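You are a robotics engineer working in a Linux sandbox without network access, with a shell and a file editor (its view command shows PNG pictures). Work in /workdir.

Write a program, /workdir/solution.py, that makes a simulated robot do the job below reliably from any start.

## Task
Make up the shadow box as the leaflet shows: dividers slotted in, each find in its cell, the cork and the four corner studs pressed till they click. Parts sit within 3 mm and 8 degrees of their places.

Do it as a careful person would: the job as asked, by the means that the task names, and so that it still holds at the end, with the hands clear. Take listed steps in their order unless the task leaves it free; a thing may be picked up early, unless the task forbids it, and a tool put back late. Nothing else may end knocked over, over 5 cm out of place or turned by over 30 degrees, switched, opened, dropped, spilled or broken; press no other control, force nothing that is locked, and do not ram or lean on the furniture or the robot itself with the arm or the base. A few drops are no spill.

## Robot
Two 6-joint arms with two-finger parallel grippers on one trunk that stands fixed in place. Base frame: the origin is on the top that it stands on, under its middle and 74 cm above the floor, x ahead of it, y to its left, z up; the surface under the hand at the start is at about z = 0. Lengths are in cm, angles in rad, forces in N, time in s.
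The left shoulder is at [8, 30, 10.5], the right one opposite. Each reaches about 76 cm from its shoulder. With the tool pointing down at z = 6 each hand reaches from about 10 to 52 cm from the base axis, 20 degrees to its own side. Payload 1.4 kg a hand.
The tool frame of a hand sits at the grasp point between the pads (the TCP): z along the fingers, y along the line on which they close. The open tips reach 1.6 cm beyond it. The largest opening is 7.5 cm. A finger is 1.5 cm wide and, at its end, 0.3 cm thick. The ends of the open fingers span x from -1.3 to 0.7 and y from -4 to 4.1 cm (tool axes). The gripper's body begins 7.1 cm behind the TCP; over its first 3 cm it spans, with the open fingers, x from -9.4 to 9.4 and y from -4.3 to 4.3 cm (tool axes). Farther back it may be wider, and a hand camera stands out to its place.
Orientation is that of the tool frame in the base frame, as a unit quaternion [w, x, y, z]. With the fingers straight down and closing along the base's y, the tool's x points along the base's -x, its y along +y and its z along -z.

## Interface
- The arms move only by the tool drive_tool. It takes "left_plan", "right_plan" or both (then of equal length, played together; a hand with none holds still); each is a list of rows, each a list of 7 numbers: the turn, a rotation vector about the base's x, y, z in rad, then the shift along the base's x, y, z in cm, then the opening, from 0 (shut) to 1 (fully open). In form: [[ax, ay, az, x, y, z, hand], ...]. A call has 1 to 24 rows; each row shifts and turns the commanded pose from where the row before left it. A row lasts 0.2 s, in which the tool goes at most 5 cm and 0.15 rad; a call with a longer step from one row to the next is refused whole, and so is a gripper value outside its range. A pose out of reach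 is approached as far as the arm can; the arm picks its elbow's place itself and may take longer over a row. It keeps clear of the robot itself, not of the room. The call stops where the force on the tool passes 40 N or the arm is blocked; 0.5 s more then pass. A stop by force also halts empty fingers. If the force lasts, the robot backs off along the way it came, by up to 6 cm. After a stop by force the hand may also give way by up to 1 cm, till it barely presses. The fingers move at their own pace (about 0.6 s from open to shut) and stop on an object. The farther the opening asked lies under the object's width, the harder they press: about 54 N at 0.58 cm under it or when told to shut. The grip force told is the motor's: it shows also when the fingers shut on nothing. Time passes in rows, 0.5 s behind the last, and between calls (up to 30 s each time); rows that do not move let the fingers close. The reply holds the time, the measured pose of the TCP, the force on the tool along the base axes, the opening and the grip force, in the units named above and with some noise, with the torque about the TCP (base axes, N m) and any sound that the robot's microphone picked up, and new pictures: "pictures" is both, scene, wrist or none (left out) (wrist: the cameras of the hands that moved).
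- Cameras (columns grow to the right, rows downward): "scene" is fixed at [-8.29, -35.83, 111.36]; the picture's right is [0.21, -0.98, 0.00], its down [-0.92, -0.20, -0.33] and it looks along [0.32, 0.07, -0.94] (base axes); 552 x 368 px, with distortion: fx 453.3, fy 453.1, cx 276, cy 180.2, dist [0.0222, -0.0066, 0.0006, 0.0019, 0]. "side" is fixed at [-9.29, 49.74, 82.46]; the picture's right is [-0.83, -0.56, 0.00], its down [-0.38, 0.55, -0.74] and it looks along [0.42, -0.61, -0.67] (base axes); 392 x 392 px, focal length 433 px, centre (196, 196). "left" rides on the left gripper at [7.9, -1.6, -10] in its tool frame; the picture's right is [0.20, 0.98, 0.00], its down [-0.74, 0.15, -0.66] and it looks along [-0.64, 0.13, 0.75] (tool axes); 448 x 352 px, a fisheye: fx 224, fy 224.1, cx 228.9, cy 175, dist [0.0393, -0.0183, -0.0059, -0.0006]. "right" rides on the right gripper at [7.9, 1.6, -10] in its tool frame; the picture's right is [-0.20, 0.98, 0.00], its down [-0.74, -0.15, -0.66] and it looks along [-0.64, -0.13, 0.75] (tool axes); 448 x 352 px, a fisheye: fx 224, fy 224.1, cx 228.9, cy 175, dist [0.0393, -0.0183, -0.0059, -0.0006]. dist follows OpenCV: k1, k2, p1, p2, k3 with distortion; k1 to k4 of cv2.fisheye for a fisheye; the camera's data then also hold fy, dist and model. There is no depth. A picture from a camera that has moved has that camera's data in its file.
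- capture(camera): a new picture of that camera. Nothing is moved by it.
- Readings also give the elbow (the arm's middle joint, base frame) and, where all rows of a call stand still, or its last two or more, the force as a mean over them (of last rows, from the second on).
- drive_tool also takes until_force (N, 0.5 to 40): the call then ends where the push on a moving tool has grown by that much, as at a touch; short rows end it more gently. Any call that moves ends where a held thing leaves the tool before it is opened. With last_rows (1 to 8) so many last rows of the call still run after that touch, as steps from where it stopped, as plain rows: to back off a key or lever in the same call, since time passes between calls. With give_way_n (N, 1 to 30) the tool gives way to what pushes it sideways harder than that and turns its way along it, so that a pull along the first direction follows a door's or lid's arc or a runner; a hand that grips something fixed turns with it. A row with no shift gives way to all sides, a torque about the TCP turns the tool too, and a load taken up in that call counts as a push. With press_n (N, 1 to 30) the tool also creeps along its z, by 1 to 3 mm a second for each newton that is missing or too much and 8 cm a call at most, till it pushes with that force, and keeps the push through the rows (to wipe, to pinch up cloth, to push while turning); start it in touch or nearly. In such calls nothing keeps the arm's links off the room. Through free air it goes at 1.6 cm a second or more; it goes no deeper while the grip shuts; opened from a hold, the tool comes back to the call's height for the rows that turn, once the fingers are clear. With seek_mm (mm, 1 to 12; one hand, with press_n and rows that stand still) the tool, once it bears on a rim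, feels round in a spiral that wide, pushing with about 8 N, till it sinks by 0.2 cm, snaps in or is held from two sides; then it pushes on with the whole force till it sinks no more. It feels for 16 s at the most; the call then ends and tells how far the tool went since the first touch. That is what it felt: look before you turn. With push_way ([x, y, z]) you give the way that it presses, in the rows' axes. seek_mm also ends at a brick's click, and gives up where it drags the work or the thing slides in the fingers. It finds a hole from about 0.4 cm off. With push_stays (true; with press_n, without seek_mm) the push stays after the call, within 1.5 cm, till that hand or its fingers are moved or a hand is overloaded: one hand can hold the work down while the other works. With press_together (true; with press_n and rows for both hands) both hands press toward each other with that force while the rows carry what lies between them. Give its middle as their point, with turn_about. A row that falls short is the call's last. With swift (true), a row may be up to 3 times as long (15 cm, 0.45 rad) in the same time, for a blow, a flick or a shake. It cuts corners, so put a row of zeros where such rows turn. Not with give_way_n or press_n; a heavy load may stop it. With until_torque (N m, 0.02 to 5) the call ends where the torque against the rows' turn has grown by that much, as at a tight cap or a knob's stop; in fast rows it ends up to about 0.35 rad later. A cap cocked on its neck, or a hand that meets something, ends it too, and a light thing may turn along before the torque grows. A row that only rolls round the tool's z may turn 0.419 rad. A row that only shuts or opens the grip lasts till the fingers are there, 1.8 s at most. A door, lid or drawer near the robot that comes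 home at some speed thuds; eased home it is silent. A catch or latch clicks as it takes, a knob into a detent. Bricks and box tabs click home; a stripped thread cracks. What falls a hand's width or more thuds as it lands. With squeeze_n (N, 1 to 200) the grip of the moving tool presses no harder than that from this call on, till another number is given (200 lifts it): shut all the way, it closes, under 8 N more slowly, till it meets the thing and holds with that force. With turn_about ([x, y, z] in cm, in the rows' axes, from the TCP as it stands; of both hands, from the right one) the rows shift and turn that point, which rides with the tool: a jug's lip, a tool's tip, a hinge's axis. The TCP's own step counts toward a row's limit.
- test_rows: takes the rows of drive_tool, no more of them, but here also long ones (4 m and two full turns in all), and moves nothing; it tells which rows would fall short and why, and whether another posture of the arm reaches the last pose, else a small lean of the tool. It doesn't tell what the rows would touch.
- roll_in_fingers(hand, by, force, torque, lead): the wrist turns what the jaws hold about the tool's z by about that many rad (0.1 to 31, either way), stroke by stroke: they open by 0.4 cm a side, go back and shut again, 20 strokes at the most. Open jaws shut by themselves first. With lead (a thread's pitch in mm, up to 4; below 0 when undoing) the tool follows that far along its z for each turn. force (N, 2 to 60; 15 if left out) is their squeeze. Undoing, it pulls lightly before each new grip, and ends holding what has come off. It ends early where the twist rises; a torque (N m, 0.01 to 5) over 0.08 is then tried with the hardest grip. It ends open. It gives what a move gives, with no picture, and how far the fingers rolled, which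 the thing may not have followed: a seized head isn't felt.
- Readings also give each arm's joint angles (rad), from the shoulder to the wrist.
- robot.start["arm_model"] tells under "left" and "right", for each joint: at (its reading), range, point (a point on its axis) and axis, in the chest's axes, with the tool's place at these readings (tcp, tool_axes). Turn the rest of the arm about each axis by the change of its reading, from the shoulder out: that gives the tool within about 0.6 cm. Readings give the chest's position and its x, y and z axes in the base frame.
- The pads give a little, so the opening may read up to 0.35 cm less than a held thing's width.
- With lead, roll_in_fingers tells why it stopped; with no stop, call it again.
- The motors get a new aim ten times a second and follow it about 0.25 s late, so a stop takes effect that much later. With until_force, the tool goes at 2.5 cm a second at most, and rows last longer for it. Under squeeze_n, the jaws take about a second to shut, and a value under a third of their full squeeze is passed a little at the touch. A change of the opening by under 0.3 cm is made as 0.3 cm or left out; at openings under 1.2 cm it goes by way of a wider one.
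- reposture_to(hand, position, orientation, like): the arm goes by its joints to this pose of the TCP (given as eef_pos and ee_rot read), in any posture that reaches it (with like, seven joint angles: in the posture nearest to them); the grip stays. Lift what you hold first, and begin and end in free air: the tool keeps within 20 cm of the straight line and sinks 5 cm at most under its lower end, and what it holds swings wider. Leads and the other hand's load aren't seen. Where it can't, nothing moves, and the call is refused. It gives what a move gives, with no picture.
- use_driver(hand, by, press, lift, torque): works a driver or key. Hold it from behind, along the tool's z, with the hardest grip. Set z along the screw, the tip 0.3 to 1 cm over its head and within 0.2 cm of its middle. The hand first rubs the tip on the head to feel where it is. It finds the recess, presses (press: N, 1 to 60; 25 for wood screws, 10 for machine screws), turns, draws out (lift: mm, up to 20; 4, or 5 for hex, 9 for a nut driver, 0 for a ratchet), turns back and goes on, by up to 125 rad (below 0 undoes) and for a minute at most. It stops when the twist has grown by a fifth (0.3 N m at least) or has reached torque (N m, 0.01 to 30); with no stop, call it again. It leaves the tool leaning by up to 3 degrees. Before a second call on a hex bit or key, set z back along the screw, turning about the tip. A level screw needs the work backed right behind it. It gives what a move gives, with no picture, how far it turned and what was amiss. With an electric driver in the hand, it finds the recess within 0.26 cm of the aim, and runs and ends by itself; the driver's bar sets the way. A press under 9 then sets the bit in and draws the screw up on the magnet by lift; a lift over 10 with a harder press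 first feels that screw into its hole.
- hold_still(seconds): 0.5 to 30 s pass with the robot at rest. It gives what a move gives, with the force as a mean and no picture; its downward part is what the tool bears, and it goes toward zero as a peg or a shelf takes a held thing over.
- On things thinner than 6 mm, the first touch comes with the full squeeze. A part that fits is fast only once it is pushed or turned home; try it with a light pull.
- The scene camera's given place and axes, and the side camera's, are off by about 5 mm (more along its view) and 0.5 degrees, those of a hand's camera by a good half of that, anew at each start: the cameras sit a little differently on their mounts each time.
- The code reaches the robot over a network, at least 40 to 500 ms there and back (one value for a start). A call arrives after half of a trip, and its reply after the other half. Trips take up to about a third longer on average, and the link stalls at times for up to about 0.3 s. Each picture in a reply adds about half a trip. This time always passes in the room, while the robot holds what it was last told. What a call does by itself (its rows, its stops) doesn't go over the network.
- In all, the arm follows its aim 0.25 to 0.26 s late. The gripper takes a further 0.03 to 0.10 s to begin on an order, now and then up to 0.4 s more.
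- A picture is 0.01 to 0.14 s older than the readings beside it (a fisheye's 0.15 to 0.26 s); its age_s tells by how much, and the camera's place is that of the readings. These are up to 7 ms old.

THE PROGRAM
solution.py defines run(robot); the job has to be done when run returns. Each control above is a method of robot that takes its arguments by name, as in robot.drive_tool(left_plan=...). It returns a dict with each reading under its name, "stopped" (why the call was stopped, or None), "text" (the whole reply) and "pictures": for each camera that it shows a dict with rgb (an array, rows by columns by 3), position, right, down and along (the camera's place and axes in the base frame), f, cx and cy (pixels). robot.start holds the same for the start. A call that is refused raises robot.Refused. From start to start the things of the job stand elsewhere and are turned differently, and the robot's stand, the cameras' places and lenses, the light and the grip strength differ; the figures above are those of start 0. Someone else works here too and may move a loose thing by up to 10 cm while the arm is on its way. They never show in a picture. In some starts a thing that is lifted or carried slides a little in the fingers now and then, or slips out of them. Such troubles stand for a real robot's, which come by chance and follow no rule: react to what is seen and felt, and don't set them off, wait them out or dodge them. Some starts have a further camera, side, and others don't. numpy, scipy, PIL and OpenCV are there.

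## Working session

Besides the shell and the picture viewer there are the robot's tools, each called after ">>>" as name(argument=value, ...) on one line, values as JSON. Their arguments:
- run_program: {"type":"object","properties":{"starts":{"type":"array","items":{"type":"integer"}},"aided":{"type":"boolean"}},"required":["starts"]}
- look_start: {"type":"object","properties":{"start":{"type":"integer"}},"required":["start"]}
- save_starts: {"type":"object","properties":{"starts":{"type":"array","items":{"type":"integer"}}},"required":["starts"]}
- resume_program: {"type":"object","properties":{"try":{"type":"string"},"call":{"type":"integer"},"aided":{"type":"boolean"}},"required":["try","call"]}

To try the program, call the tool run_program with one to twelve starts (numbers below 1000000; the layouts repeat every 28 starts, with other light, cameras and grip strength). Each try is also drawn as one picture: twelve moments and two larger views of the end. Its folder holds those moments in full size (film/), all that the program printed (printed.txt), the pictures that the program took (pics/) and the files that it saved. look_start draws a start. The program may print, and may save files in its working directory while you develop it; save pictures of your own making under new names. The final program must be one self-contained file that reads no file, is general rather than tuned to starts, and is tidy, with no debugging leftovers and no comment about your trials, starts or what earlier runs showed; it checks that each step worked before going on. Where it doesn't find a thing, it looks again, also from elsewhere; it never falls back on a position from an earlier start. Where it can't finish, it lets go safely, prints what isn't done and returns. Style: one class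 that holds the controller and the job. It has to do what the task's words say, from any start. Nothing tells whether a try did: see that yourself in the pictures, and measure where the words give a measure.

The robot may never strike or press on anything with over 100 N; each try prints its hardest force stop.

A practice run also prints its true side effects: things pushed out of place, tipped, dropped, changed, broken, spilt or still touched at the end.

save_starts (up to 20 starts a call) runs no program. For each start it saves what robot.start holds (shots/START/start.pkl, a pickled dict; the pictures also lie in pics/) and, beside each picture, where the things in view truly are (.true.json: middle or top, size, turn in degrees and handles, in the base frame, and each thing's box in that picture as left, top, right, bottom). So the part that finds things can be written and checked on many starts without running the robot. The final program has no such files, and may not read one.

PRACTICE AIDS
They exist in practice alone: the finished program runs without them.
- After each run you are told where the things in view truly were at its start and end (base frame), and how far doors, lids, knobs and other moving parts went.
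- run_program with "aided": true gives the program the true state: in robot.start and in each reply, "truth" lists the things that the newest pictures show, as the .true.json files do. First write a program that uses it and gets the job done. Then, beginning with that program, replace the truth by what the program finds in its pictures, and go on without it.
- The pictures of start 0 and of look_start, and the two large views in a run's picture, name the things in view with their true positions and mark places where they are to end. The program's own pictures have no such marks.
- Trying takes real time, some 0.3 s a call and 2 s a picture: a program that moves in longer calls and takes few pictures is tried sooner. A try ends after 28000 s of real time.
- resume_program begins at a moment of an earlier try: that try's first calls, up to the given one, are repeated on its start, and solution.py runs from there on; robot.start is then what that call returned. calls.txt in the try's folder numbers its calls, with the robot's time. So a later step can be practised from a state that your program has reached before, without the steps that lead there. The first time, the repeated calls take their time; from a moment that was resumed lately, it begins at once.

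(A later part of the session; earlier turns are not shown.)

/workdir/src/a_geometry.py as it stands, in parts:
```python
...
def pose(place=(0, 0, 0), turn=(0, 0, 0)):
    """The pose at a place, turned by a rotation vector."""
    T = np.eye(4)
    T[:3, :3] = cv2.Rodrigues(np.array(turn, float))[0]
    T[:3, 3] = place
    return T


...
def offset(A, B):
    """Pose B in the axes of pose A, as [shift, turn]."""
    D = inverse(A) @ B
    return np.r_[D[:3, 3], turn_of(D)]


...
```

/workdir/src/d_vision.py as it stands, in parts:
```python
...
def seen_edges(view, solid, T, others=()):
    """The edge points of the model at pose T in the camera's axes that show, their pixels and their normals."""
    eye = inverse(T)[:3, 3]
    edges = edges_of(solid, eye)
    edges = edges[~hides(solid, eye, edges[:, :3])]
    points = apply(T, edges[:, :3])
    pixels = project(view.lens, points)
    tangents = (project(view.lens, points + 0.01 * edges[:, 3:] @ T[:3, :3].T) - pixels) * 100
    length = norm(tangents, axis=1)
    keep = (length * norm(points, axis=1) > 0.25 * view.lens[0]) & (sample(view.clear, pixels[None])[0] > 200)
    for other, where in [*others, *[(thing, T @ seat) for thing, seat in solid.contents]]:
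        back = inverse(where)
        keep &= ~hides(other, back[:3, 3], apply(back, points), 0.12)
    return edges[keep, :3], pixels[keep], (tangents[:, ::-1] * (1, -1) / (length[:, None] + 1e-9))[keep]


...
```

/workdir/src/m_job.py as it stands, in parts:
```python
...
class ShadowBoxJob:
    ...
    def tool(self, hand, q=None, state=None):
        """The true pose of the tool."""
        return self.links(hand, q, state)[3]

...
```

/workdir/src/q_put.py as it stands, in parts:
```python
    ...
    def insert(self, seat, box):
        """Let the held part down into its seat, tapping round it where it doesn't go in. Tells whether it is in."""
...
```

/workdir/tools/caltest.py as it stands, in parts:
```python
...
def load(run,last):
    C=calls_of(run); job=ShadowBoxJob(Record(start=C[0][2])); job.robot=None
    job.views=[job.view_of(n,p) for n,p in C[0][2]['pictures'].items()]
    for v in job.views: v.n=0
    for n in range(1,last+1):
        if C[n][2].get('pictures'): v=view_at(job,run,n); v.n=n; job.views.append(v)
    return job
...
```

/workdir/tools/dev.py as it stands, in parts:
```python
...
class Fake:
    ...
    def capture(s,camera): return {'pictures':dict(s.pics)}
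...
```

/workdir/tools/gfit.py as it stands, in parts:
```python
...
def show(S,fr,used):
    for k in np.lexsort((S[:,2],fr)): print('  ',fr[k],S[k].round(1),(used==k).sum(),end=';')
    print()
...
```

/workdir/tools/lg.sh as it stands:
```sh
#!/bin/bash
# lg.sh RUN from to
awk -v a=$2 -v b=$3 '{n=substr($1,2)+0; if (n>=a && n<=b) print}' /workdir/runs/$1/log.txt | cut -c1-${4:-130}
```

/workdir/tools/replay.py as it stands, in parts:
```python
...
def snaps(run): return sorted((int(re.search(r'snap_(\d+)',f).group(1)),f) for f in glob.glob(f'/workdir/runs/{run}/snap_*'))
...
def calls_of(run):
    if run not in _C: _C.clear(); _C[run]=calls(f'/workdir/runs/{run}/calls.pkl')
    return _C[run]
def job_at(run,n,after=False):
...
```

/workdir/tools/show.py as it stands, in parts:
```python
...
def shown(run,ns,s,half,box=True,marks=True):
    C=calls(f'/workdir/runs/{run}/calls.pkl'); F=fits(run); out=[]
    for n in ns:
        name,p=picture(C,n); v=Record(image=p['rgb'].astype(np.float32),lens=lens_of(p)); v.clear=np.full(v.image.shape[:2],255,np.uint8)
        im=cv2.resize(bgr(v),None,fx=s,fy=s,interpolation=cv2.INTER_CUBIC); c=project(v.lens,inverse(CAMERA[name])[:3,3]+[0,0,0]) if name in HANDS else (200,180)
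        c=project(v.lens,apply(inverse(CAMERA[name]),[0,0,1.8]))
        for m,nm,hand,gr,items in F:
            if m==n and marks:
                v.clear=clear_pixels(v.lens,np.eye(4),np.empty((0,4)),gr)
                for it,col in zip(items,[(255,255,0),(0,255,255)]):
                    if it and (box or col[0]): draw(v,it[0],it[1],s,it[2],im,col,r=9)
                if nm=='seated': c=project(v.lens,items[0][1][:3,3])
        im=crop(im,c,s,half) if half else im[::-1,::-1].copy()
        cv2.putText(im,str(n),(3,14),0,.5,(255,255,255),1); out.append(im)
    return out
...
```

```bash
cd /workdir; tools/lg.sh 026_start84 735 812 | cut -c1-110 | grep -v "glide press \(6\|12\|18\) " | head -64
```

```text
#736 t1344  settle True n 2 err [0.00 0.02 0.05] 
#737 t1346  close True 1.16 54.3 [0.02 0.02 0.08]
#738 t1347  glide rise  err [-0.17 0.14 -0.93] F [-0 0 -1] 
#738 t1347  held merit 0.99 [-0.06 0.01 -0.00] [-0 0 0]  
#738 t1347 pick True
#738 t1347 SET_DOWN
#740 t1351  held merit 1.00 [0.01 0.00 0.00] [-0 0 0]  
#741 t1353  settle True n 1 err [0.01 0.07 -0.10] 
#742 t1355  glide feel_table  err [-0.07 0.03 0.09] F [0 0 2] 
#743 t1356  glide feel_table  err [-0.05 0.03 0.52] F [1 -0 4] 
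#743 t1356  table -0.48
#744 t1357  glide ease  err [-0.05 -0.10 0.05] F [0 0 -0] 
#746 t1360  glide rise  err [-0.05 0.04 -0.50] F [3 -1 0] 
#746 t1360   set_down -> True
#746 t1360 PLAN corner stud right lean 38 cost 5.4 w1.2/3.2 lead 0 gap 19.1 from [39 20] to [19 -27] 
#751 t1373  measure corner stud 0.97 [-0.31 -0.16 -0.05 -0.00]
#752 t1375  settle True n 1 err [-0.04 0.05 0.33] 
#753 t1377  glide feel_table  err [0.12 0.01 0.58] F [-0 0 4] 
#753 t1377  table 0.03
#754 t1379  settle True n 1 err [0.00 -0.02 0.04] 
#755 t1380  close True 1.16 53.7 [0.01 -0.02 0.10]
#756 t1382  glide rise  err [0.04 -0.10 -0.86] F [-0 -0 -1] 
#756 t1382  held merit 0.98 [-0.15 -0.00 0.11] [-0 0 0]  
#756 t1382 pick True
#758 t1387  box share 0.85 n 88 [0.10 0.11 0.04] [2 -1 -3]
#758 t1387  held merit 1.00 [-0.02 -0.01 0.01] [0 0 -0]  
#759 t1389  settle True n 1 err [0.15 -0.03 -0.19] miss [-0.11 -0.14 0.82] 12
#760 t1389  box share 0.80 n 82 [0.03 0.08 0.03] [1 0 -4]
#760 t1389  held merit 0.86 [-0.01 -0.00 0.01] [1 1 -0]  miss [-0.14 -0.11 0.83] 12
#761 t1392  settle True n 1 err [-0.00 -0.04 -0.05] miss [-0.04 0.01 0.81] -0
#762 t1393  glide lower_to  err [0.08 -0.03 0.71] F [-2 2 9] miss [-0.07 -0.06 0.52] 0
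#762 t1393  BLOCKED excess -0.04 miss [-0.07 -0.06 0.52] 0
#763 t1393  box share 0.74 n 77 [-0.09 0.13 0.04] [2 3 -2]
#763 t1393  held merit 0.71 [-0.02 -0.01 0.01] [1 1 -0]  miss [-0.13 0.07 0.55] -1
#764 t1396  settle True n 1 err [-0.04 -0.00 0.03] miss [0.02 0.03 0.89] -0
#765 t1397  glide lower_to  err [0.02 0.04 0.73] F [-4 2 10] miss [0.02 -0.04 0.54] 7
#766 t1402  WIGGLE insert miss [-0.35 0.08 0.09] 0
#770 t1407  glide press 21.5 err [-0.12 -0.30 -0.13] F [-0 1 24] miss [-0.21 0.28 -0.33] -2
#771 t1408  glide press 25 err [-0.23 -0.29 -0.22] F [-1 -1 29] miss [-0.14 0.37 -0.42] 0
#772 t1410  glide press 29 err [-0.24 -0.27 -0.25] F [-2 -2 35] miss [-0.12 0.37 -0.45] 1
#773 t1411  glide ease  err [0.34 -0.07 0.44] F [0 1 6] miss [-0.38 0.11 0.01] 5
#774 t1411  box share 0.77 n 77 [-0.04 -0.07 -0.01] [1 -2 5]
#774 t1411  held merit 0.86 [0.01 -0.00 -0.01] [1 1 -0]  miss [-0.37 0.06 -0.02] -1
#776 t1415  settle True n 2 err [-0.06 0.11 0.00] miss [0.20 0.01 0.86] 1
#777 t1417  glide lower_to  err [-0.00 0.14 0.74] F [-2 2 9] miss [0.20 -0.07 0.54] 2
#778 t1422  WIGGLE insert miss [-0.21 -0.18 0.55] 5
#778 t1422  BLOCKED excess -0.01 miss [-0.21 -0.18 0.55] 5
#779 t1422  box share 0.68 n 71 [-0.07 -0.00 0.05] [3 2 2]
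#779 t1422  box share 0.41 n 128 [-0.09 -0.03 0.04] [0 0 4]
#779 t1422  held merit 0.78 [-0.04 -0.00 0.03] [0 0 -0]  miss [-0.29 -0.15 0.55] 6
#781 t1427  settle True n 2 err [-0.07 0.07 -0.03] miss [0.02 0.03 0.83] 2
#782 t1429  glide lower_to  err [0.05 0.11 0.72] F [-2 4 10] miss [0.00 -0.11 0.53] 5
#783 t1434  WIGGLE insert miss [-0.40 -0.21 0.52] 9
#783 t1434  BLOCKED excess -0.04 miss [-0.40 -0.21 0.52] 9
#784 t1434  box share 0.68 n 66 [0.00 -0.01 0.02] [1 4 2]
#784 t1434  box share 0.44 n 136 [-0.01 -0.04 0.02] [-2 3 -0]
#784 t1434 insert False 
#785 t1436  glide ease  err [0.00 -0.07 0.07] F [-1 2 1] 
#786 t1438  glide rise  err [0.03 -0.14 -0.28] F [-0 0 -0] 
#786 t1438   deliver -> False
#786 t1438 SET_DOWN
#788 t1443  held merit 0.61 [0.07 0.00 -0.05] [-1 -0 0]  
#789 t1445  settle True n 1 err [-0.07 0.09 -0.14] 
#790 t1447  glide feel_table  err [0.20 -0.04 0.40] F [1 1 2] 
```

```bash
cd /workdir; tools/lg.sh 026_start96 122 215 | cut -c1-104 | head -90
```

```text
#122 t267  WIGGLE insert miss [0.13 0.01 1.71] -4
#123 t268  glide lower_to  err [-0.02 0.09 -0.26] F [-0 -1 1] miss [0.11 0.06 1.45] -4
#124 t270  glide work_in 3 err [-0.08 0.14 -0.38] F [1 -2 5] miss [0.14 0.12 0.26] -4
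#125 t272  glide work_in 3 err [-0.04 0.08 0.50] F [0 -2 8] miss [0.05 0.06 0.06] -1
#125 t272 insert True miss [0.05 0.06 0.06] -1
#126 t273  glide ease  err [-0.06 0.01 0.07] F [1 -1 4] 
#128 t275  glide rise  err [0.08 0.12 -0.47] F [-3 6 -2] 
#128 t275  box share 0.84 n 453 [0.06 -0.02 0.12] [-4 8 1]
#128 t275 UNSEEN short divider rating 0.72 share 0.72 n 40 [-0.29 0.00 0.03] [-9 39 -8]
#130 t280  box share 0.81 n 411 [-0.13 -0.08 0.19] [-3 3 -5]
#130 t280 SEATED short divider rating 0.82 share 0.82 n 49 [0.02 0.08 0.00] [18 0 -4]
#130 t280 PLAN short divider right lean 10 cost 1.8 w0.4/2.4 lead 0 gap 15.1 from [36 7] to [26 -16] 
#135 t292  measure short divider 0.60 [0.45 -0.10 -0.07 -0.01]
#135 t292  measure corner stud 1.00 [0.12 0.32 0.05 0.00]
#138 t299  settle True n 3 err [-0.05 0.06 0.03] 
#143 t307  settle True n 4 err [0.08 -0.02 0.07] 
#144 t308  close True 0.3 55.1 [-0.09 0.00 -0.11]
#145 t310  glide rise  err [0.09 0.00 0.12] F [-1 -2 -2] 
#145 t310  held merit 0.69 [-0.12 -0.01 0.02] [1 -3 6]  
#145 t310 pick True
#147 t314  box share 0.87 n 541 [-0.08 0.02 -0.05] [0 4 -7]
#147 t314  held merit 0.75 [-0.01 -0.01 -0.00] [0 -1 -1]  
#148 t316  settle True n 1 err [0.09 0.06 0.19] miss [-0.08 0.11 3.13] -6
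#149 t316  box share 0.87 n 500 [-0.07 0.05 -0.04] [3 2 -1]
#149 t316  held merit 0.83 [0.03 -0.01 0.01] [2 5 -3]  miss [-0.02 0.16 3.13] -10
#150 t318  settle True n 1 err [-0.02 -0.02 -0.02] miss [0.04 -0.02 2.75] 0
#151 t320  glide lower_to  err [0.03 0.01 0.24] F [-0 2 4] miss [-0.01 0.03 1.96] 0
#152 t321  glide lower_to  err [0.03 -0.03 -0.09] F [-1 -0 -1] miss [0.02 0.03 1.98] 0
#153 t326  WIGGLE insert miss [0.13 -0.04 1.96] -1
#154 t328  glide lower_to  err [-0.04 -0.14 0.22] F [0 0 2] miss [0.14 -0.03 1.95] -1
#155 t329  glide work_in 3 err [-0.07 -0.11 0.65] F [-1 -0 9] miss [0.11 -0.04 1.82] -2
#156 t334  WIGGLE work_in miss [0.05 0.03 1.62] -4
#157 t335  glide work_in 5 err [-0.04 0.03 0.58] F [0 2 10] miss [-0.05 -0.02 1.41] -2
#158 t340  WIGGLE work_in miss [-0.06 0.03 1.06] -0
#159 t341  glide work_in 7 err [-0.00 0.13 0.60] F [-1 1 12] miss [-0.16 -0.01 0.88] 4
#159 t341 insert False miss [-0.16 -0.01 0.88] 4
#160 t342  glide ease  err [0.05 -0.03 0.11] F [-0 1 -0] 
#161 t344  glide rise  err [0.04 -0.15 -0.40] F [-0 -1 -2] 
#161 t344 SQUARE_UP
#164 t350  settle True n 1 err [-0.09 -0.11 -0.00] 
#165 t354  glide square_up 13 err [0.02 -0.38 -0.26] F [1 2 14] 
#166 t355  glide ease  err [0.15 -0.01 0.12] F [-1 -2 -0] 
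#167 t356  glide rise  err [0.13 0.06 -0.59] F [-0 -0 -1] 
#167 t356   square_up -> None
#169 t360  box share 0.89 n 553 [-0.01 -0.02 -0.04] [1 1 -1]
#169 t360  held merit 0.81 [-0.02 -0.01 0.02] [0 9 5]  
#170 t363  settle True n 1 err [0.12 0.06 0.12] miss [-0.07 0.12 3.05] -2
#171 t363  box share 0.87 n 496 [-0.03 0.02 -0.03] [2 3 -0]
#171 t363  held merit 0.83 [0.03 -0.00 0.01] [2 8 -4]  miss [-0.02 0.14 3.03] -6
#176 t373  settle True n 5 err [-0.06 0.03 -0.01] miss [-0.04 -0.07 2.78] -2
#177 t374  glide lower_to  err [-0.02 0.06 0.10] F [1 -0 2] miss [-0.05 -0.06 1.83] 8
#178 t376  glide work_in 3 err [-0.05 0.10 0.69] F [-0 1 10] miss [-0.09 -0.05 1.72] 4
#179 t381  WIGGLE work_in miss [-0.13 0.01 1.50] 0
#180 t382  glide work_in 5 err [0.01 0.22 0.43] F [1 1 10] miss [-0.25 0.01 1.15] -0
#181 t387  WIGGLE work_in miss [-0.24 0.00 0.87] 3
#182 t388  glide work_in 7 err [-0.00 0.27 0.71] F [-0 3 15] miss [-0.29 -0.02 0.80] 4
#182 t388 insert False miss [-0.29 -0.02 0.80] 4
#183 t389  glide ease  err [-0.04 0.12 0.08] F [2 1 2] 
#184 t391  glide rise  err [-0.19 -0.21 -0.60] F [-1 0 -1] 
#184 t391 SQUARE_UP
#187 t396  settle True n 1 err [-0.26 -0.04 0.03] 
#188 t400  glide square_up 13 err [-0.07 -0.34 -0.37] F [1 2 14] 
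#189 t402  glide ease  err [0.23 -0.03 0.12] F [-1 -4 0] 
#190 t403  glide rise  err [0.07 -0.10 -0.81] F [0 1 -1] 
#190 t403   square_up -> None
#192 t407  box share 0.88 n 544 [-0.02 -0.05 -0.02] [-1 2 -0]
#192 t407  held merit 0.84 [-0.03 -0.01 0.03] [-1 10 3]  
#193 t409  settle True n 1 err [0.01 -0.04 0.09] miss [0.05 0.03 3.01] -1
#194 t409  box share 0.92 n 518 [-0.05 0.05 -0.02] [1 2 2]
#194 t409  held merit 0.88 [0.04 -0.00 0.01] [2 9 -3]  miss [0.16 0.07 2.99] -5
#198 t417  settle True n 4 err [0.06 0.01 -0.06] miss [0.05 0.08 2.73] -2
#199 t419  glide lower_to  err [0.02 0.01 0.02] F [-1 -1 2] miss [0.06 0.03 1.75] -0
#200 t421  glide work_in 3 err [0.01 0.02 0.69] F [-1 1 9] miss [0.04 0.02 1.65] -2
#201 t426  WIGGLE work_in miss [0.05 0.11 1.49] -6
#202 t427  glide work_in 5 err [0.07 0.06 0.67] F [0 0 10] miss [-0.00 0.07 1.37] -5
#203 t432  WIGGLE work_in miss [-0.06 0.08 1.08] -3
#204 t433  glide work_in 7 err [0.04 0.15 0.44] F [-2 1 12] miss [-0.13 0.04 0.75] 1
#204 t433 insert False miss [-0.13 0.04 0.75] 1
#205 t434  glide ease  err [0.02 0.09 0.14] F [-2 -2 1] 
#206 t435  glide rise  err [-0.03 -0.09 -0.40] F [0 0 -1] 
#206 t435 SQUARE_UP
#209 t441  settle True n 1 err [0.04 0.04 0.18] 
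#210 t445  glide square_up 13 err [0.03 -0.42 -0.43] F [1 2 14] 
#211 t447  glide ease  err [0.11 0.04 0.11] F [0 -1 2] 
#212 t448  glide rise  err [0.25 -0.28 -0.70] F [-1 -1 -2] 
#212 t448   square_up -> None
#214 t452  box share 0.86 n 529 [0.01 -0.05 -0.01] [0 2 1]
#214 t452  held merit 0.76 [-0.06 -0.01 0.04] [-1 10 4]  
#215 t454  settle True n 1 err [-0.01 -0.01 -0.05] miss [-0.00 0.00 2.89] 1
```

```bash
cd /workdir; tools/lg.sh 026_start96 215 345 | cut -c1-104 | grep -v "settle\|ease\|rise\|square_up" | head -80; sed -i 's/for other, where in \[\*others, \*\[(thing, T @ seat) for thing, seat in solid.contents\]\]/&/' src/d_vision.py; python - <<'E'
import re
s=open('/workdir/tools/show.py').read()
s=s.replace("if it and (box or col[0]): draw","if it and not hasattr(it[0],'contents'): it[0].contents=()\n                    if it and (box or col[0]): draw")
open('/workdir/tools/show.py','w').write(s)
E
cd tools; python show.py 026_start96 2.2 0 1 149 171
```

```text
#216 t454  box share 0.90 n 506 [-0.06 0.04 -0.01] [2 2 2]
#216 t454  held merit 0.90 [0.08 0.01 0.01] [2 13 -2]  miss [0.13 0.05 2.86] -2
#222 t466  glide lower_to  err [-0.08 -0.08 0.02] F [0 -1 0] miss [0.02 -0.08 1.74] 1
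#223 t468  glide work_in 3 err [-0.05 -0.04 0.66] F [-0 1 9] miss [-0.02 -0.04 1.59] -5
#224 t472  WIGGLE work_in miss [-0.07 0.03 1.36] -6
#225 t474  glide work_in 5 err [0.02 0.04 0.44] F [0 1 10] miss [-0.14 0.03 1.03] -4
#226 t479  WIGGLE work_in miss [-0.22 0.02 0.77] -4
#227 t480  glide work_in 7 err [0.05 0.07 0.63] F [-1 1 13] miss [-0.16 0.06 0.62] -4
#227 t480 insert False miss [-0.16 0.06 0.62] -4
#229 t482 SQUARE_UP
#237 t499  box share 0.87 n 541 [0.06 -0.07 -0.02] [-0 3 -4]
#237 t499  held merit 0.73 [-0.12 -0.02 0.04] [-1 6 4]  
#239 t501  box share 0.88 n 486 [-0.03 0.02 -0.03] [2 2 4]
#239 t501  held merit 0.80 [0.07 0.01 0.01] [2 12 -1]  miss [0.06 -0.03 3.08] -4
#245 t513  glide lower_to  err [0.05 0.04 0.08] F [0 0 0] miss [-0.04 0.10 1.81] -0
#246 t514  glide work_in 3 err [-0.08 -0.02 0.52] F [-1 -0 8] miss [0.03 0.00 1.52] -1
#247 t519  WIGGLE work_in miss [-0.03 0.09 1.46] -5
#248 t520  glide work_in 5 err [-0.04 0.01 0.72] F [-2 1 12] miss [-0.02 0.05 1.39] -3
#249 t526  WIGGLE work_in miss [-0.09 0.05 1.01] -1
#250 t527  glide work_in 7 err [-0.03 0.10 0.47] F [0 2 11] miss [-0.12 0.04 0.70] 0
#250 t527 insert False miss [-0.12 0.04 0.70] 0
#252 t529 SQUARE_UP
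#260 t546  box share 0.89 n 529 [0.01 0.03 -0.02] [3 1 -1]
#260 t546  held merit 0.68 [-0.08 -0.01 0.04] [-1 6 3]  
#262 t548  box share 0.88 n 494 [-0.03 -0.01 -0.01] [2 2 1]
#262 t548  held merit 0.71 [0.10 0.01 0.01] [2 12 -1]  miss [-0.02 -0.12 2.94] -10
#267 t558  glide lower_to  err [0.01 -0.09 0.07] F [1 -0 -0] miss [0.10 -0.05 1.80] 1
#268 t559  glide work_in 3 err [-0.16 -0.19 0.49] F [0 1 9] miss [0.21 -0.22 1.48] -2
#269 t564  WIGGLE work_in miss [0.17 -0.15 1.47] -9
#270 t566  glide work_in 5 err [-0.10 -0.18 0.72] F [0 -0 12] miss [0.19 -0.13 1.39] -7
#271 t570  WIGGLE work_in miss [0.08 -0.07 1.07] -9
#272 t572  glide work_in 7 err [-0.05 -0.02 0.44] F [-1 2 12] miss [0.01 -0.12 0.72] -1
#272 t572 insert False miss [0.01 -0.12 0.72] -1
#274 t574 SQUARE_UP
#282 t591  box share 0.87 n 519 [0.00 -0.02 -0.01] [0 2 -1]
#282 t591  held merit 0.69 [-0.13 -0.00 0.05] [-1 6 5]  
#284 t593  box share 0.91 n 494 [-0.04 0.02 -0.02] [2 1 1]
#284 t593  held merit 0.74 [0.07 0.01 0.00] [2 9 -2]  miss [0.05 0.05 3.03] -2
#290 t604  glide lower_to  err [-0.01 -0.10 -0.07] F [-2 -0 -1] miss [0.24 -0.00 1.66] 0
#291 t606  glide work_in 3 err [-0.06 -0.17 0.55] F [0 1 10] miss [0.30 -0.04 1.43] -0
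#292 t611  WIGGLE work_in miss [0.26 0.05 1.29] -6
#293 t612  glide work_in 5 err [0.01 -0.13 0.71] F [-1 1 13] miss [0.26 0.05 1.20] -6
#294 t617  WIGGLE work_in miss [0.09 0.04 0.77] -4
#295 t619  glide work_in 7 err [0.04 0.06 0.49] F [-0 2 13] miss [0.05 0.04 0.50] -1
#295 t619 insert False miss [0.05 0.04 0.50] -1
#297 t621 SQUARE_UP
#305 t637  box share 0.91 n 530 [-0.00 0.01 -0.01] [0 2 0]
#305 t637  held merit 0.62 [-0.06 -0.01 0.02] [-1 2 4]  
#307 t640  box share 0.88 n 472 [-0.02 0.01 0.01] [2 2 1]
#307 t640  held merit 0.64 [0.02 -0.01 -0.00] [1 1 -4]  miss [-0.03 0.06 2.84] -4
#310 t646  glide lower_to  err [-0.09 -0.00 -0.07] F [1 1 1] miss [-0.12 -0.09 1.66] -2
#311 t647  glide work_in 3 err [-0.04 -0.01 0.26] F [-1 0 7] miss [-0.14 -0.02 1.13] -2
#312 t649  glide work_in 3 err [-0.03 -0.00 0.75] F [-0 0 13] miss [-0.15 -0.00 1.09] -5
#313 t654  WIGGLE work_in miss [-0.23 0.10 0.83] -8
#314 t655  glide work_in 5 err [0.06 0.09 0.57] F [-0 2 12] miss [-0.25 0.11 0.62] -8
#315 t660  WIGGLE work_in miss [-0.36 0.11 0.37] -3
#316 t661  glide work_in 7 err [0.09 0.19 0.72] F [0 1 14] miss [-0.38 0.09 0.33] -4
#316 t661 insert False miss [-0.38 0.09 0.33] -4
#318 t664 SQUARE_UP
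#324 t676   deliver -> False
#324 t676 SET_DOWN
#326 t678  held merit 0.56 0.78 [-0.03 -0.00 0.01] [1 2 1]  
#328 t682  glide feel_table  err [0.05 0.02 0.21] F [-0 2 3] 
#329 t684  glide feel_table  err [-0.08 0.05 0.57] F [2 3 6] 
#329 t684  table -0.43
#332 t688   set_down -> True
#332 t688 PLAN short divider right lean 0 cost 1.9 w0.4/2.4 lead 0 gap 1.9 from [13 6] to [26 -16] 
#334 t690  measure short divider 0.66 [-0.35 -0.04 0.12 -0.02]
#339 t698  close True 0.32 54.7 [0.02 0.00 0.07]
#340 t700  held merit 0.73 [-0.00 -0.02 -0.02] [-0 -8 1]  
#340 t700 pick True
#342 t704  box share 0.88 n 547 [0.03 -0.03 0.02] [2 1 -1]
#342 t704  held merit 0.92 [-0.02 -0.00 -0.01] [1 -6 2]  
#344 t707  box share 0.92 n 513 [-0.00 0.05 0.01] [3 2 2]
#344 t707  held merit 0.93 [-0.00 0.00 -0.00] [1 -2 -1]  miss [0.06 -0.03 2.79] -9
```

View /workdir/v/a.png

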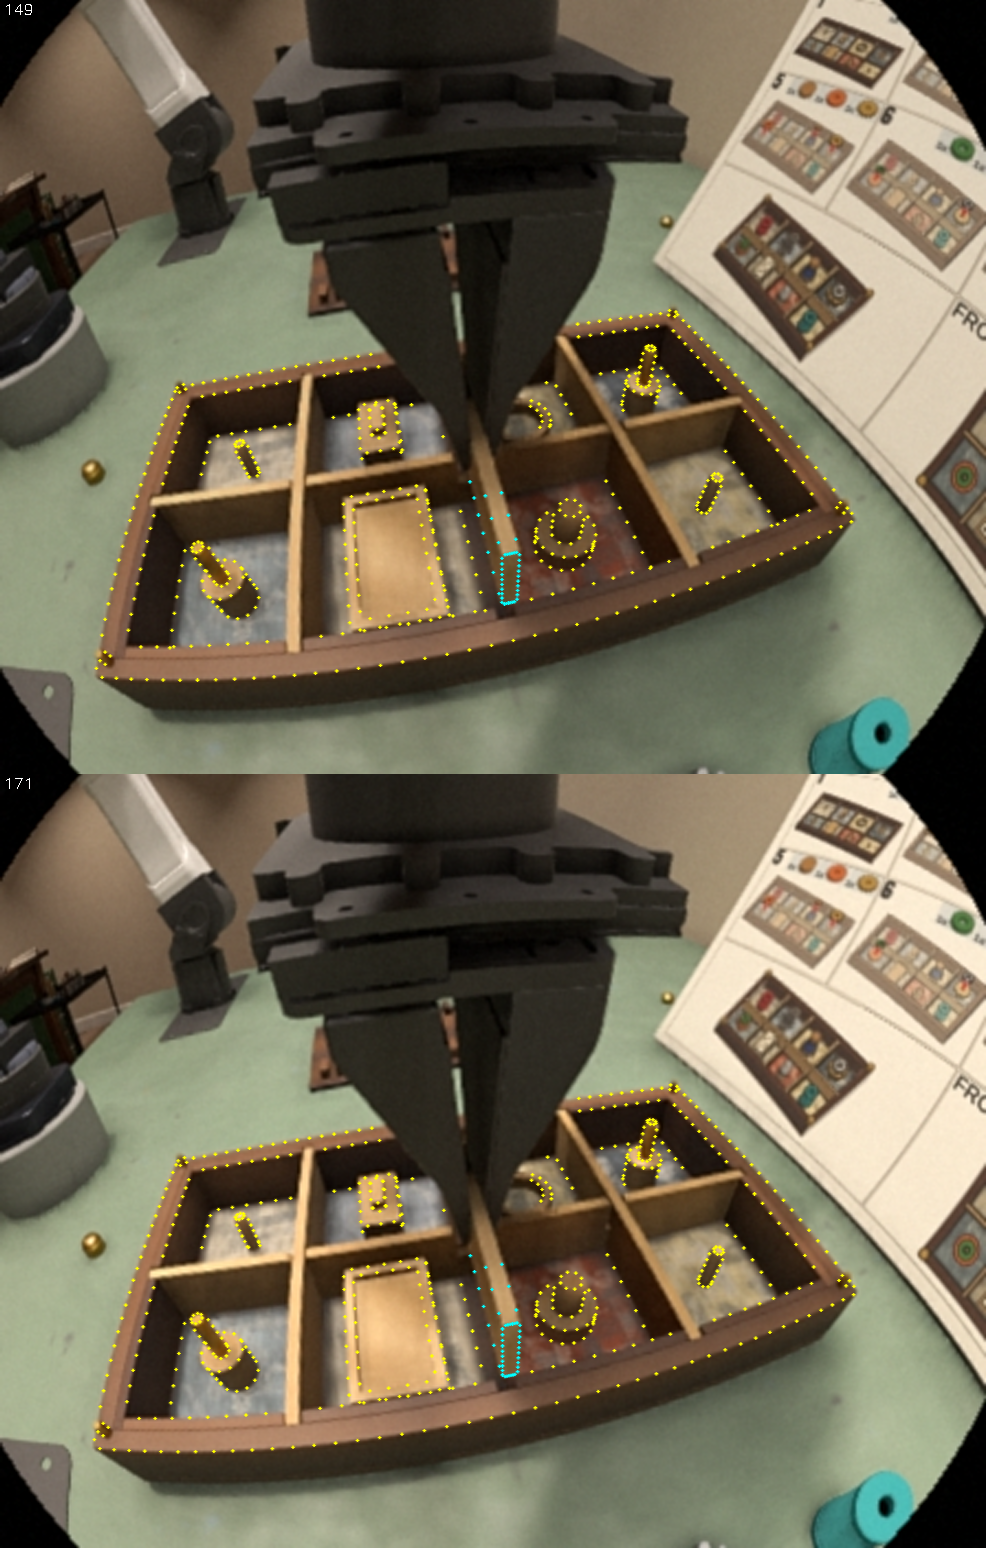

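```bash
cd /workdir; cat > solution.py <<'E'
import sys; sys.path.insert(0,'/workdir/tools')
from replay import *
def run(robot):
    job=job_at('026_start96',151); C=calls_of('026_start96')
    def tell(tag):
        r=robot.capture(camera='scene'); r2=robot.capture(camera='right')
        for t in r2['truth']:
            if 'divider' in t['name'] or 'box' in t['name']: print(tag,t)
    tell(150)
    for n in range(151,160):
        getattr(robot,C[n][0])(**C[n][1])
        if n in (151,154,159): tell(n); robot.capture(camera='left')
E
python - <<'E'
import sys; sys.path.insert(0,'/workdir/tools')
from replay import *
C=calls_of('026_start96'); print([ (n,C[n][0],list(C[n][1])) for n in (149,150,151)])
E
sed -n 148,153p runs/026_start96/calls.txt | cut -c1-150
```

```text
[(149, 'capture', ['camera']), (150, 'drive_tool', ['right_plan']), (151, 'drive_tool', ['right_plan'])]
148 315.8 s drive_tool
149 316.0 s capture
150 318.3 s drive_tool
151 320.0 s drive_tool
152 321.3 s drive_tool
153 326.1 s drive_tool
```

>>> resume_program(try="026_start96", call=150, aided=true)

```text
start 96: the program ran to its end; ended at 344 s after 20 calls; force stops 0; side effects: sb short2 is still touched; picture: runs/027_start96/film.png
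truly, at the start (base frame, cm): shadow box middle [26.5, -14.8, 2.1], turned -2.0 degrees; red spool middle [20.5, -37.6, 1.4], turned 53.0 degrees; teal spool middle [35.3, -29.4, 1.4], turned -77.0 degrees; tiny bottle middle [32.1, -42.4, 1.6], turned -88.0 degrees; large cog middle [20.4, -48.8, 0.4], turned -17.0 degrees; small cog middle [30.1, -28.2, 0.4], turned -63.0 degrees; large disc bead middle [10.1, -48.0, 0.4], turned 93.0 degrees; small disc bead middle [45.0, -59.0, 0.4], turned 35.0 degrees; domino middle [27.3, -35.3, 0.5], turned -112.0 degrees; resin mask middle [46.7, -45.8, 0.5], turned 132.0 degrees; thimble middle [14.2, -39.8, 1.1], turned -107.0 degrees; long divider middle [21.5, 8.3, 1.8], turned -90.0 degrees; short divider middle [26.0, 8.3, 1.8], turned -90.0 degrees; short divider middle [30.5, 8.3, 1.8], turned -90.0 degrees; short divider middle [35.0, 8.3, 1.8], turned -90.0 degrees; cork middle [39.4, -43.7, 0.7], turned 118.0 degrees
truly, at the end (base frame, cm): shadow box middle [26.5, -14.8, 2.1], turned -2.0 degrees; red spool middle [20.5, -37.6, 1.4], turned 53.0 degrees; teal spool middle [35.3, -29.4, 1.4], turned -77.0 degrees; tiny bottle middle [32.1, -42.4, 1.6], turned -88.0 degrees; large cog middle [20.4, -48.8, 0.4], turned -17.0 degrees; small cog middle [30.1, -28.2, 0.4], turned -63.0 degrees; large disc bead middle [10.1, -48.0, 0.4], turned 93.0 degrees; small disc bead middle [45.0, -59.0, 0.4], turned 35.0 degrees; domino middle [27.3, -35.3, 0.5], turned -112.0 degrees; resin mask middle [46.7, -45.8, 0.5], turned 132.0 degrees; thimble middle [14.2, -39.8, 1.1], turned -107.0 degrees; long divider middle [26.5, -14.8, 1.9], turned 178.0 degrees; short divider middle [20.5, -14.6, 1.9], turned -92.0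 degrees; short divider middle [32.5, -15.1, 1.9], turned -92.0 degrees; short divider middle [26.5, -15.1, 3.2], turned -93.0 degrees; cork middle [39.4, -43.7, 0.7], turned 118.0 degrees
 178.0, 'tilt': 0, 'foot_top_z': [0.6, 3.2]}
150 {'name': 'short divider', 'centre': [20.5, -14.6, 1.9], 'size': [12.9, 0.4, 2.6], 'yaw': -92.0, 'tilt': 0, 'foot_top_z': [0.6, 3.2]}
150 {'name': 'short divider', 'centre': [32.5, -15.1, 1.9], 'size': [12.9, 0.4, 2.6], 'yaw': -92.0, 'tilt': 0, 'foot_top_z': [0.6, 3.2]}
150 {'name': 'short divider', 'centre': [26.4, -15.0, 5.3], 'size': [12.9, 0.4, 2.6], 'yaw': -92.0, 'tilt': 0, 'foot_top_z': [4.0, 6.7]}
151 {'name': 'shadow box', 'centre': [26.5, -14.8, 2.1], 'size': [25.8, 14.4, 4.1], 'yaw': -2.0, 'tilt': 0, 'foot_top_z': [0.0, 4.1]}
151 {'name': 'long divider', 'centre': [26.5, -14.8, 1.9], 'size': [24.3, 0.4, 2.6], 'yaw': 178.0, 'tilt': 0, 'foot_top_z': [0.6, 3.2]}
151 {'name': 'short divider', 'centre': [20.5, -14.6, 1.9], 'size': [12.9, 0.4, 2.6], 'yaw': -92.0, 'tilt': 0, 'foot_top_z': [0.6, 3.2]}
151 {'name': 'short divider', 'centre': [32.5, -15.1, 1.9], 'size': [12.9, 0.4, 2.6], 'yaw': -92.0, 'tilt': 0, 'foot_top_z': [0.6, 3.2]}
151 {'name': 'short divider', 'centre': [26.5, -15.0, 4.5], 'size': [12.9, 0.4, 2.6], 'yaw': -92.0, 'tilt': 0, 'foot_top_z': [3.2, 5.8]}
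154 {'name': 'shadow box', 'centre': [26.5, -14.8, 2.1], 'size': [25.8, 14.4, 4.1], 'yaw': -2.0, 'tilt': 0, 'foot_top_z': [0.0, 4.1]}
154 {'name': 'long divider', 'centre': [26.5, -14.8, 1.9], 'size': [24.3, 0.4, 2.6], 'yaw': 178.0, 'tilt': 0, 'foot_top_z': [0.6, 3.2]}
154 {'name': 'short divider', 'centre': [20.5, -14.6, 1.9], 'size': [12.9, 0.4, 2.6], 'yaw': -92.0, 'tilt': 0, 'foot_top_z': [0.6, 3.2]}
154 {'name': 'short divider', 'centre': [32.5, -15.1, 1.9], 'size': [12.9, 0.4, 2.6], 'yaw': -92.0, 'tilt': 0, 'foot_top_z': [0.6, 3.2]}
154 {'name': 'short divider', 'centre': [26.4, -15.2, 4.6], 'size': [12.9, 0.4, 2.6], 'yaw': -93.0, 'tilt': 1, 'foot_top_z': [3.2, 5.9]}
159 {'name': 'shadow box', 'centre': [26.5, -14.8, 2.1], 'size': [25.8, 14.4, 4.1], 'yaw': -2.0, 'tilt': 0, 'foot_top_z': [0.0, 4.1]}
159 {'name': 'long divider', 'centre': [26.5, -14.8, 1.9], 'size': [24.3, 0.4, 2.6], 'yaw': 178.0, 'tilt': 0, 'foot_top_z': [0.6, 3.2]}
159 {'name': 'short divider', 'centre': [20.5, -14.6, 1.9], 'size': [12.9, 0.4, 2.6], 'yaw': -92.0, 'tilt': 0, 'foot_top_z': [0.6, 3.2]}
159 {'name': 'short divider', 'centre': [32.5, -15.1, 1.9], 'size': [12.9, 0.4, 2.6], 'yaw': -92.0, 'tilt': 0, 'foot_top_z': [0.6, 3.2]}
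159 {'name': 'short divider', 'centre': [26.5, -15.1, 3.2], 'size': [12.9, 0.4, 2.6], 'yaw': -93.0, 'tilt': 11, 'foot_top_z': [0.7, 5.8]}
```

```bash
cd /workdir; cat > /tmp/w/rack.py <<'E'
import sys; sys.path.insert(0,'/workdir/tools')
from replay import *
for d in sorted(glob.glob('/workdir/runs/02[456]_*')):
    run=d.split('/')[-1]
    S=[f for m,f in snaps(run) if 'stock' in f]
    if not S: continue
    s=pickle.load(open(S[0],'rb'))
    D=[p.pose for p in s['parts'][:4] if p.pose is not None]
    print(run,[ (np.round(offset(s['rack'],T)[:2],1).tolist(),round(T[2,3],1)) for T in D])
E
python /tmp/w/rack.py; grep -n "def find_rack" -A32 src/f_search.py
```

```text
024_start57 [([-0.9, 7.1], np.float64(0.5)), ([-0.3, 2.8], np.float64(0.5)), ([0.5, -6.3], np.float64(0.5)), ([-0.2, -1.8], np.float64(0.5))]
024_start60 [([0.4, 7.1], np.float64(0.5)), ([-0.2, -1.8], np.float64(0.5)), ([-0.4, -6.3], np.float64(0.5)), ([0.2, 2.6], np.float64(0.5))]
024_start66 [([0.7, 6.1], np.float64(0.5)), ([0.4, 1.6], np.float64(0.5)), ([-0.0, -7.3], np.float64(0.5)), ([0.2, -2.7], np.float64(0.5))]
024_start67 [([0.2, 6.4], np.float64(0.5)), ([-0.5, -7.0], np.float64(0.5)), ([-0.4, -2.6], np.float64(0.5)), ([0.1, 1.9], np.float64(0.5))]
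024_start69 [([0.6, 6.7], np.float64(0.5)), ([0.8, 2.3], np.float64(0.5)), ([0.3, -7.0], np.float64(0.5)), ([0.6, -2.4], np.float64(0.5))]
024_start70 [([-0.3, 5.0], np.float64(0.5)), ([0.3, -2.7], np.float64(0.5)), ([0.0, -7.0], np.float64(0.5)), ([0.3, 1.7], np.float64(0.5))]
024_start71 [([0.8, 6.8], np.float64(0.5)), ([0.1, -6.7], np.float64(0.5)), ([0.5, 2.3], np.float64(0.5)), ([0.3, -2.2], np.float64(0.5))]
024_start74 [([-0.4, 6.2], np.float64(0.5)), ([0.2, 2.4], np.float64(0.5)), ([-0.1, -2.2], np.float64(0.5)), ([-0.0, -7.1], np.float64(0.5))]
024_start75 [([-0.1, 6.6], np.float64(0.5)), ([-0.5, -2.4], np.float64(0.5)), ([-0.8, -6.9], np.float64(0.5)), ([-0.3, 2.1], np.float64(0.5))]
024_start76 [([0.5, 6.6], np.float64(0.5)), ([0.2, -2.4], np.float64(0.5)), ([0.5, 2.2], np.float64(0.5)), ([-0.4, -6.6], np.float64(0.5))]
024_start77 [([-0.1, 7.2], np.float64(0.5)), ([0.4, -6.3], np.float64(0.5)), ([0.1, 2.7], np.float64(0.5)), ([0.3, -1.9], np.float64(0.5))]
024_start78 [([0.6, 6.0], np.float64(0.5)), ([-0.1, -6.3], np.float64(0.5)), ([0.4, 2.6], np.float64(0.5)), ([0.2, -1.8], np.float64(0.5))]
026_start104 [([0.6, 6.6], np.float64(0.5)), ([0.4, 2.1], np.float64(0.5)), ([0.2, -2.4], np.float64(0.5)), ([-0.1, -6.9], np.float64(0.5))]
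026_start107 [([-0.2, 6.4], np.float64(0.5)), ([0.2, 1.8], np.float64(0.5)), ([0.4, -7.2], np.float64(0.5)), ([0.2, -2.9], np.float64(0.5))]
026_start108 [([0.4, 5.6], np.float64(0.5)), ([0.5, 2.4], np.float64(0.5)), ([0.6, -6.5], np.float64(0.5)), ([0.5, -2.1], np.float64(0.5))]
026_start109 [([-0.3, 6.4], np.float64(0.5)), ([1.0, -7.1], np.float64(0.5)), ([0.6, -2.6], np.float64(0.5)), ([0.2, 1.9], np.float64(0.5))]
026_start110 [([0.5, 6.5], np.float64(0.5)), ([0.0, -2.5], np.float64(0.5)), ([0.5, 1.9], np.float64(0.5)), ([0.0, -7.1], np.float64(0.5))]
026_start111 [([0.5, 5.4], np.float64(0.5)), ([0.4, 2.4], np.float64(0.5)), ([0.2, -6.7], np.float64(0.5)), ([0.3, -2.2], np.float64(0.5))]
026_start84 [([0.1, 5.4], np.float64(0.5)), ([-0.2, 2.3], np.float64(0.5)), ([-0.5, -2.1], np.float64(0.5)), ([-0.6, -6.5], np.float64(0.5))]
026_start86 [([0.1, 6.4], np.float64(0.5)), ([-0.0, 1.9], np.float64(0.5)), ([0.1, -7.1], np.float64(0.5)), ([0.1, -2.5], np.float64(0.5))]
026_start88 [([0.5, 7.0], np.float64(0.5)), ([-0.3, -6.5], np.float64(0.5)), ([-0.1, -2.0], np.float64(0.5)), ([0.2, 2.5], np.float64(0.5))]
026_start89 [([0.5, 6.7], np.float64(0.5)), ([0.2, 2.4], np.float64(0.5)), ([-0.8, -6.7], np.float64(0.5)), ([-0.2, -2.0], np.float64(0.5))]
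026_start93 [([0.2, 5.4], np.float64(0.5)), ([0.2, -1.9], np.float64(0.5)), ([0.4, -6.4], np.float64(0.5)), ([0.1, 2.6], np.float64(0.5))]
026_start96 [([-0.8, 6.6], np.float64(0.5)), ([-0.7, 2.8], np.float64(0.5)), ([-0.5, -2.1], np.float64(0.5)), ([-0.3, -7.0], np.float64(0.5))]
84:def find_rack(views, allowed):
85-    """The dividers' rack: a dark brown plate with table all round it."""
86-    plate = np.array([(x, y) for x in np.arange(-5, 5.1) for y in np.arange(-8, 8.1)])
87-    table = top_view(views, table_likeness, PLATE)
88-    brown = top_view(views, lambda tones: np.clip(tones[..., WARMTH] * 5, 0, 1), PLATE)
89-    layers = [(table, plate, -1.0), (brown, plate, 1.0), (table, ring(RACK_WIDTH, RACK_LENGTH, (0.7, 1.7)), 2.0)]
90-    return best_matches(layers, np.arange(0, 180, 3) * DEG, allowed)[0]
91-
92-
93-def colour_likeness(kind, tones):
94-    """From 0 to 1: how like the kind's colour these are, which glare pales and shade strengthens."""
95-    scale = (0.12, 0.04) + 0.07 * abs(kind.colours.mean(0))
96-    pale, strong = kind.colours / scale
97-    seen, way = tones[..., :LIGHT] / scale - pale, strong - pale
98-    miss = seen - np.clip(seen @ way / (way @ way), 0, 1)[..., None] * way
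99-    return np.exp(-0.5 * (miss ** 2).sum(-1))
100-
101-
102-def tones_at(view, points):
103-    """The colours of those points, given in the camera's axes, that the picture shows."""
104-    pixels = project(view.lens, points)[None]
105-    return sample(view.tones, pixels)[0, sample(view.clear, pixels)[0] > 200]
106-
107-
108-def looks_like(kind, view, T):
109-    """From 0 to 1: whether the top of a part at pose T in the camera's axes shows, and in the kind's colour."""
110-    tones = tones_at(view, apply(T, kind.face))
111-    if not len(tones):
112-        return 0.0
113-    return min(1.0, 1.6 * colour_likeness(kind, np.median(tones, 0)) ** 0.5) * min(1.0, 2.5 * len(tones) / len(kind.face))
114-
115-
116-def stands_on_table(kind, view, T, others):
```

```bash
cd /workdir; cat > /tmp/w/t1.py <<'E'
import sys; sys.path.insert(0,'/workdir/tools')
from replay import *
np.set_printoptions(precision=2,suppress=True)
run='026_start96'; C=calls_of(run)
job=job_at(run,146)
print('part z at close', (job.held.pose[:3,3]))
for n in (135,138,139,143,144,145,150,151):
    if 'time' in C[n][2]:
        job.reply=C[n][2]; T=job.tool('right'); print(n,C[n][0],T[:3,3],'part',(T@job.held.pose)[:3,3],job.reply['right_force'])
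E
python /tmp/w/t1.py; python - <<'E'
import sys; sys.path.insert(0,'/workdir/tools')
from replay import *
# height of the part as believed at each close, dividers
for d in sorted(glob.glob('/workdir/runs/02[456]_*')):
    run=d.split('/')[-1]; C=calls_of(run); out=[]
    for m,f in snaps(run):
        if 'close' in f:
            job=job_at(run,m+1)
            if job.held and job.held.part.kind.racked:
                job.reply=C[m][2]; P=job.tool(job.held.hand)@job.held.pose; out.append('%.2f'%P[2,3])
    print(run,*out)
E
```

```text
part z at close [-1.76  0.    3.45]
135 drive_tool [36.06  4.36  9.06] part [36.24  6.69  5.98] [-1.6, -2.0, -0.5]
138 drive_tool [35.85  5.07  3.74] part [36.02  7.4   0.65] [0.9, 1.6, 0.7]
143 drive_tool [36.08  4.91  3.52] part [36.21  7.25  0.44] [0.0, -0.1, 0.3]
144 drive_tool [35.88  5.01  3.54] part [35.98  7.35  0.46] [2.6, 3.5, 0.6]
145 drive_tool [35.96  5.01  9.1 ] part [36.08  7.36  6.03] [-1.4, -2.1, -2.0]
150 drive_tool [ 25.93 -18.05   6.49] part [ 26.16 -15.73   3.4 ] [0.8, 0.6, 0.2]
151 drive_tool [ 25.98 -18.02   5.7 ] part [ 26.21 -15.69   2.61] [-0.1, 1.5, 4.1]
024_start57 0.76 0.29 0.36 0.46 -0.17
024_start60 0.63 0.33 0.17 -0.17 -0.19 -0.21 0.32
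024_start66 0.34 0.42 0.66 0.33
024_start67 0.31 0.49 0.46 0.45
024_start69 0.73 0.36 0.29 0.44
024_start70 0.68 0.42 0.43 0.32 -0.24
024_start71 0.49 0.64 0.61 0.64
024_start74 0.74 0.46 0.34 0.56 -0.07
024_start75 0.41 0.53 0.54 0.45
024_start76 1.07 0.54 -0.12 0.31 0.31
024_start77 0.46 0.53 0.52 0.45
024_start78 0.22 0.32 0.34 0.38Traceback (most recent call last):
  File "<stdin>", line 5, in <module>
  File "/workdir/tools/replay.py", line 7, in calls_of
    if run not in _C: _C.clear(); _C[run]=calls(f'/workdir/runs/{run}/calls.pkl')
                                          ~~~~~^^^^^^^^^^^^^^^^^^^^^^^^^^^^^^^^^^
  File "/workdir/tools/dev.py", line 13, in calls
    f=open(path,'rb'); out=[]
FileNotFoundError: [Errno 2] No such file or directory: '/workdir/runs/025_start57/calls.pkl'
```

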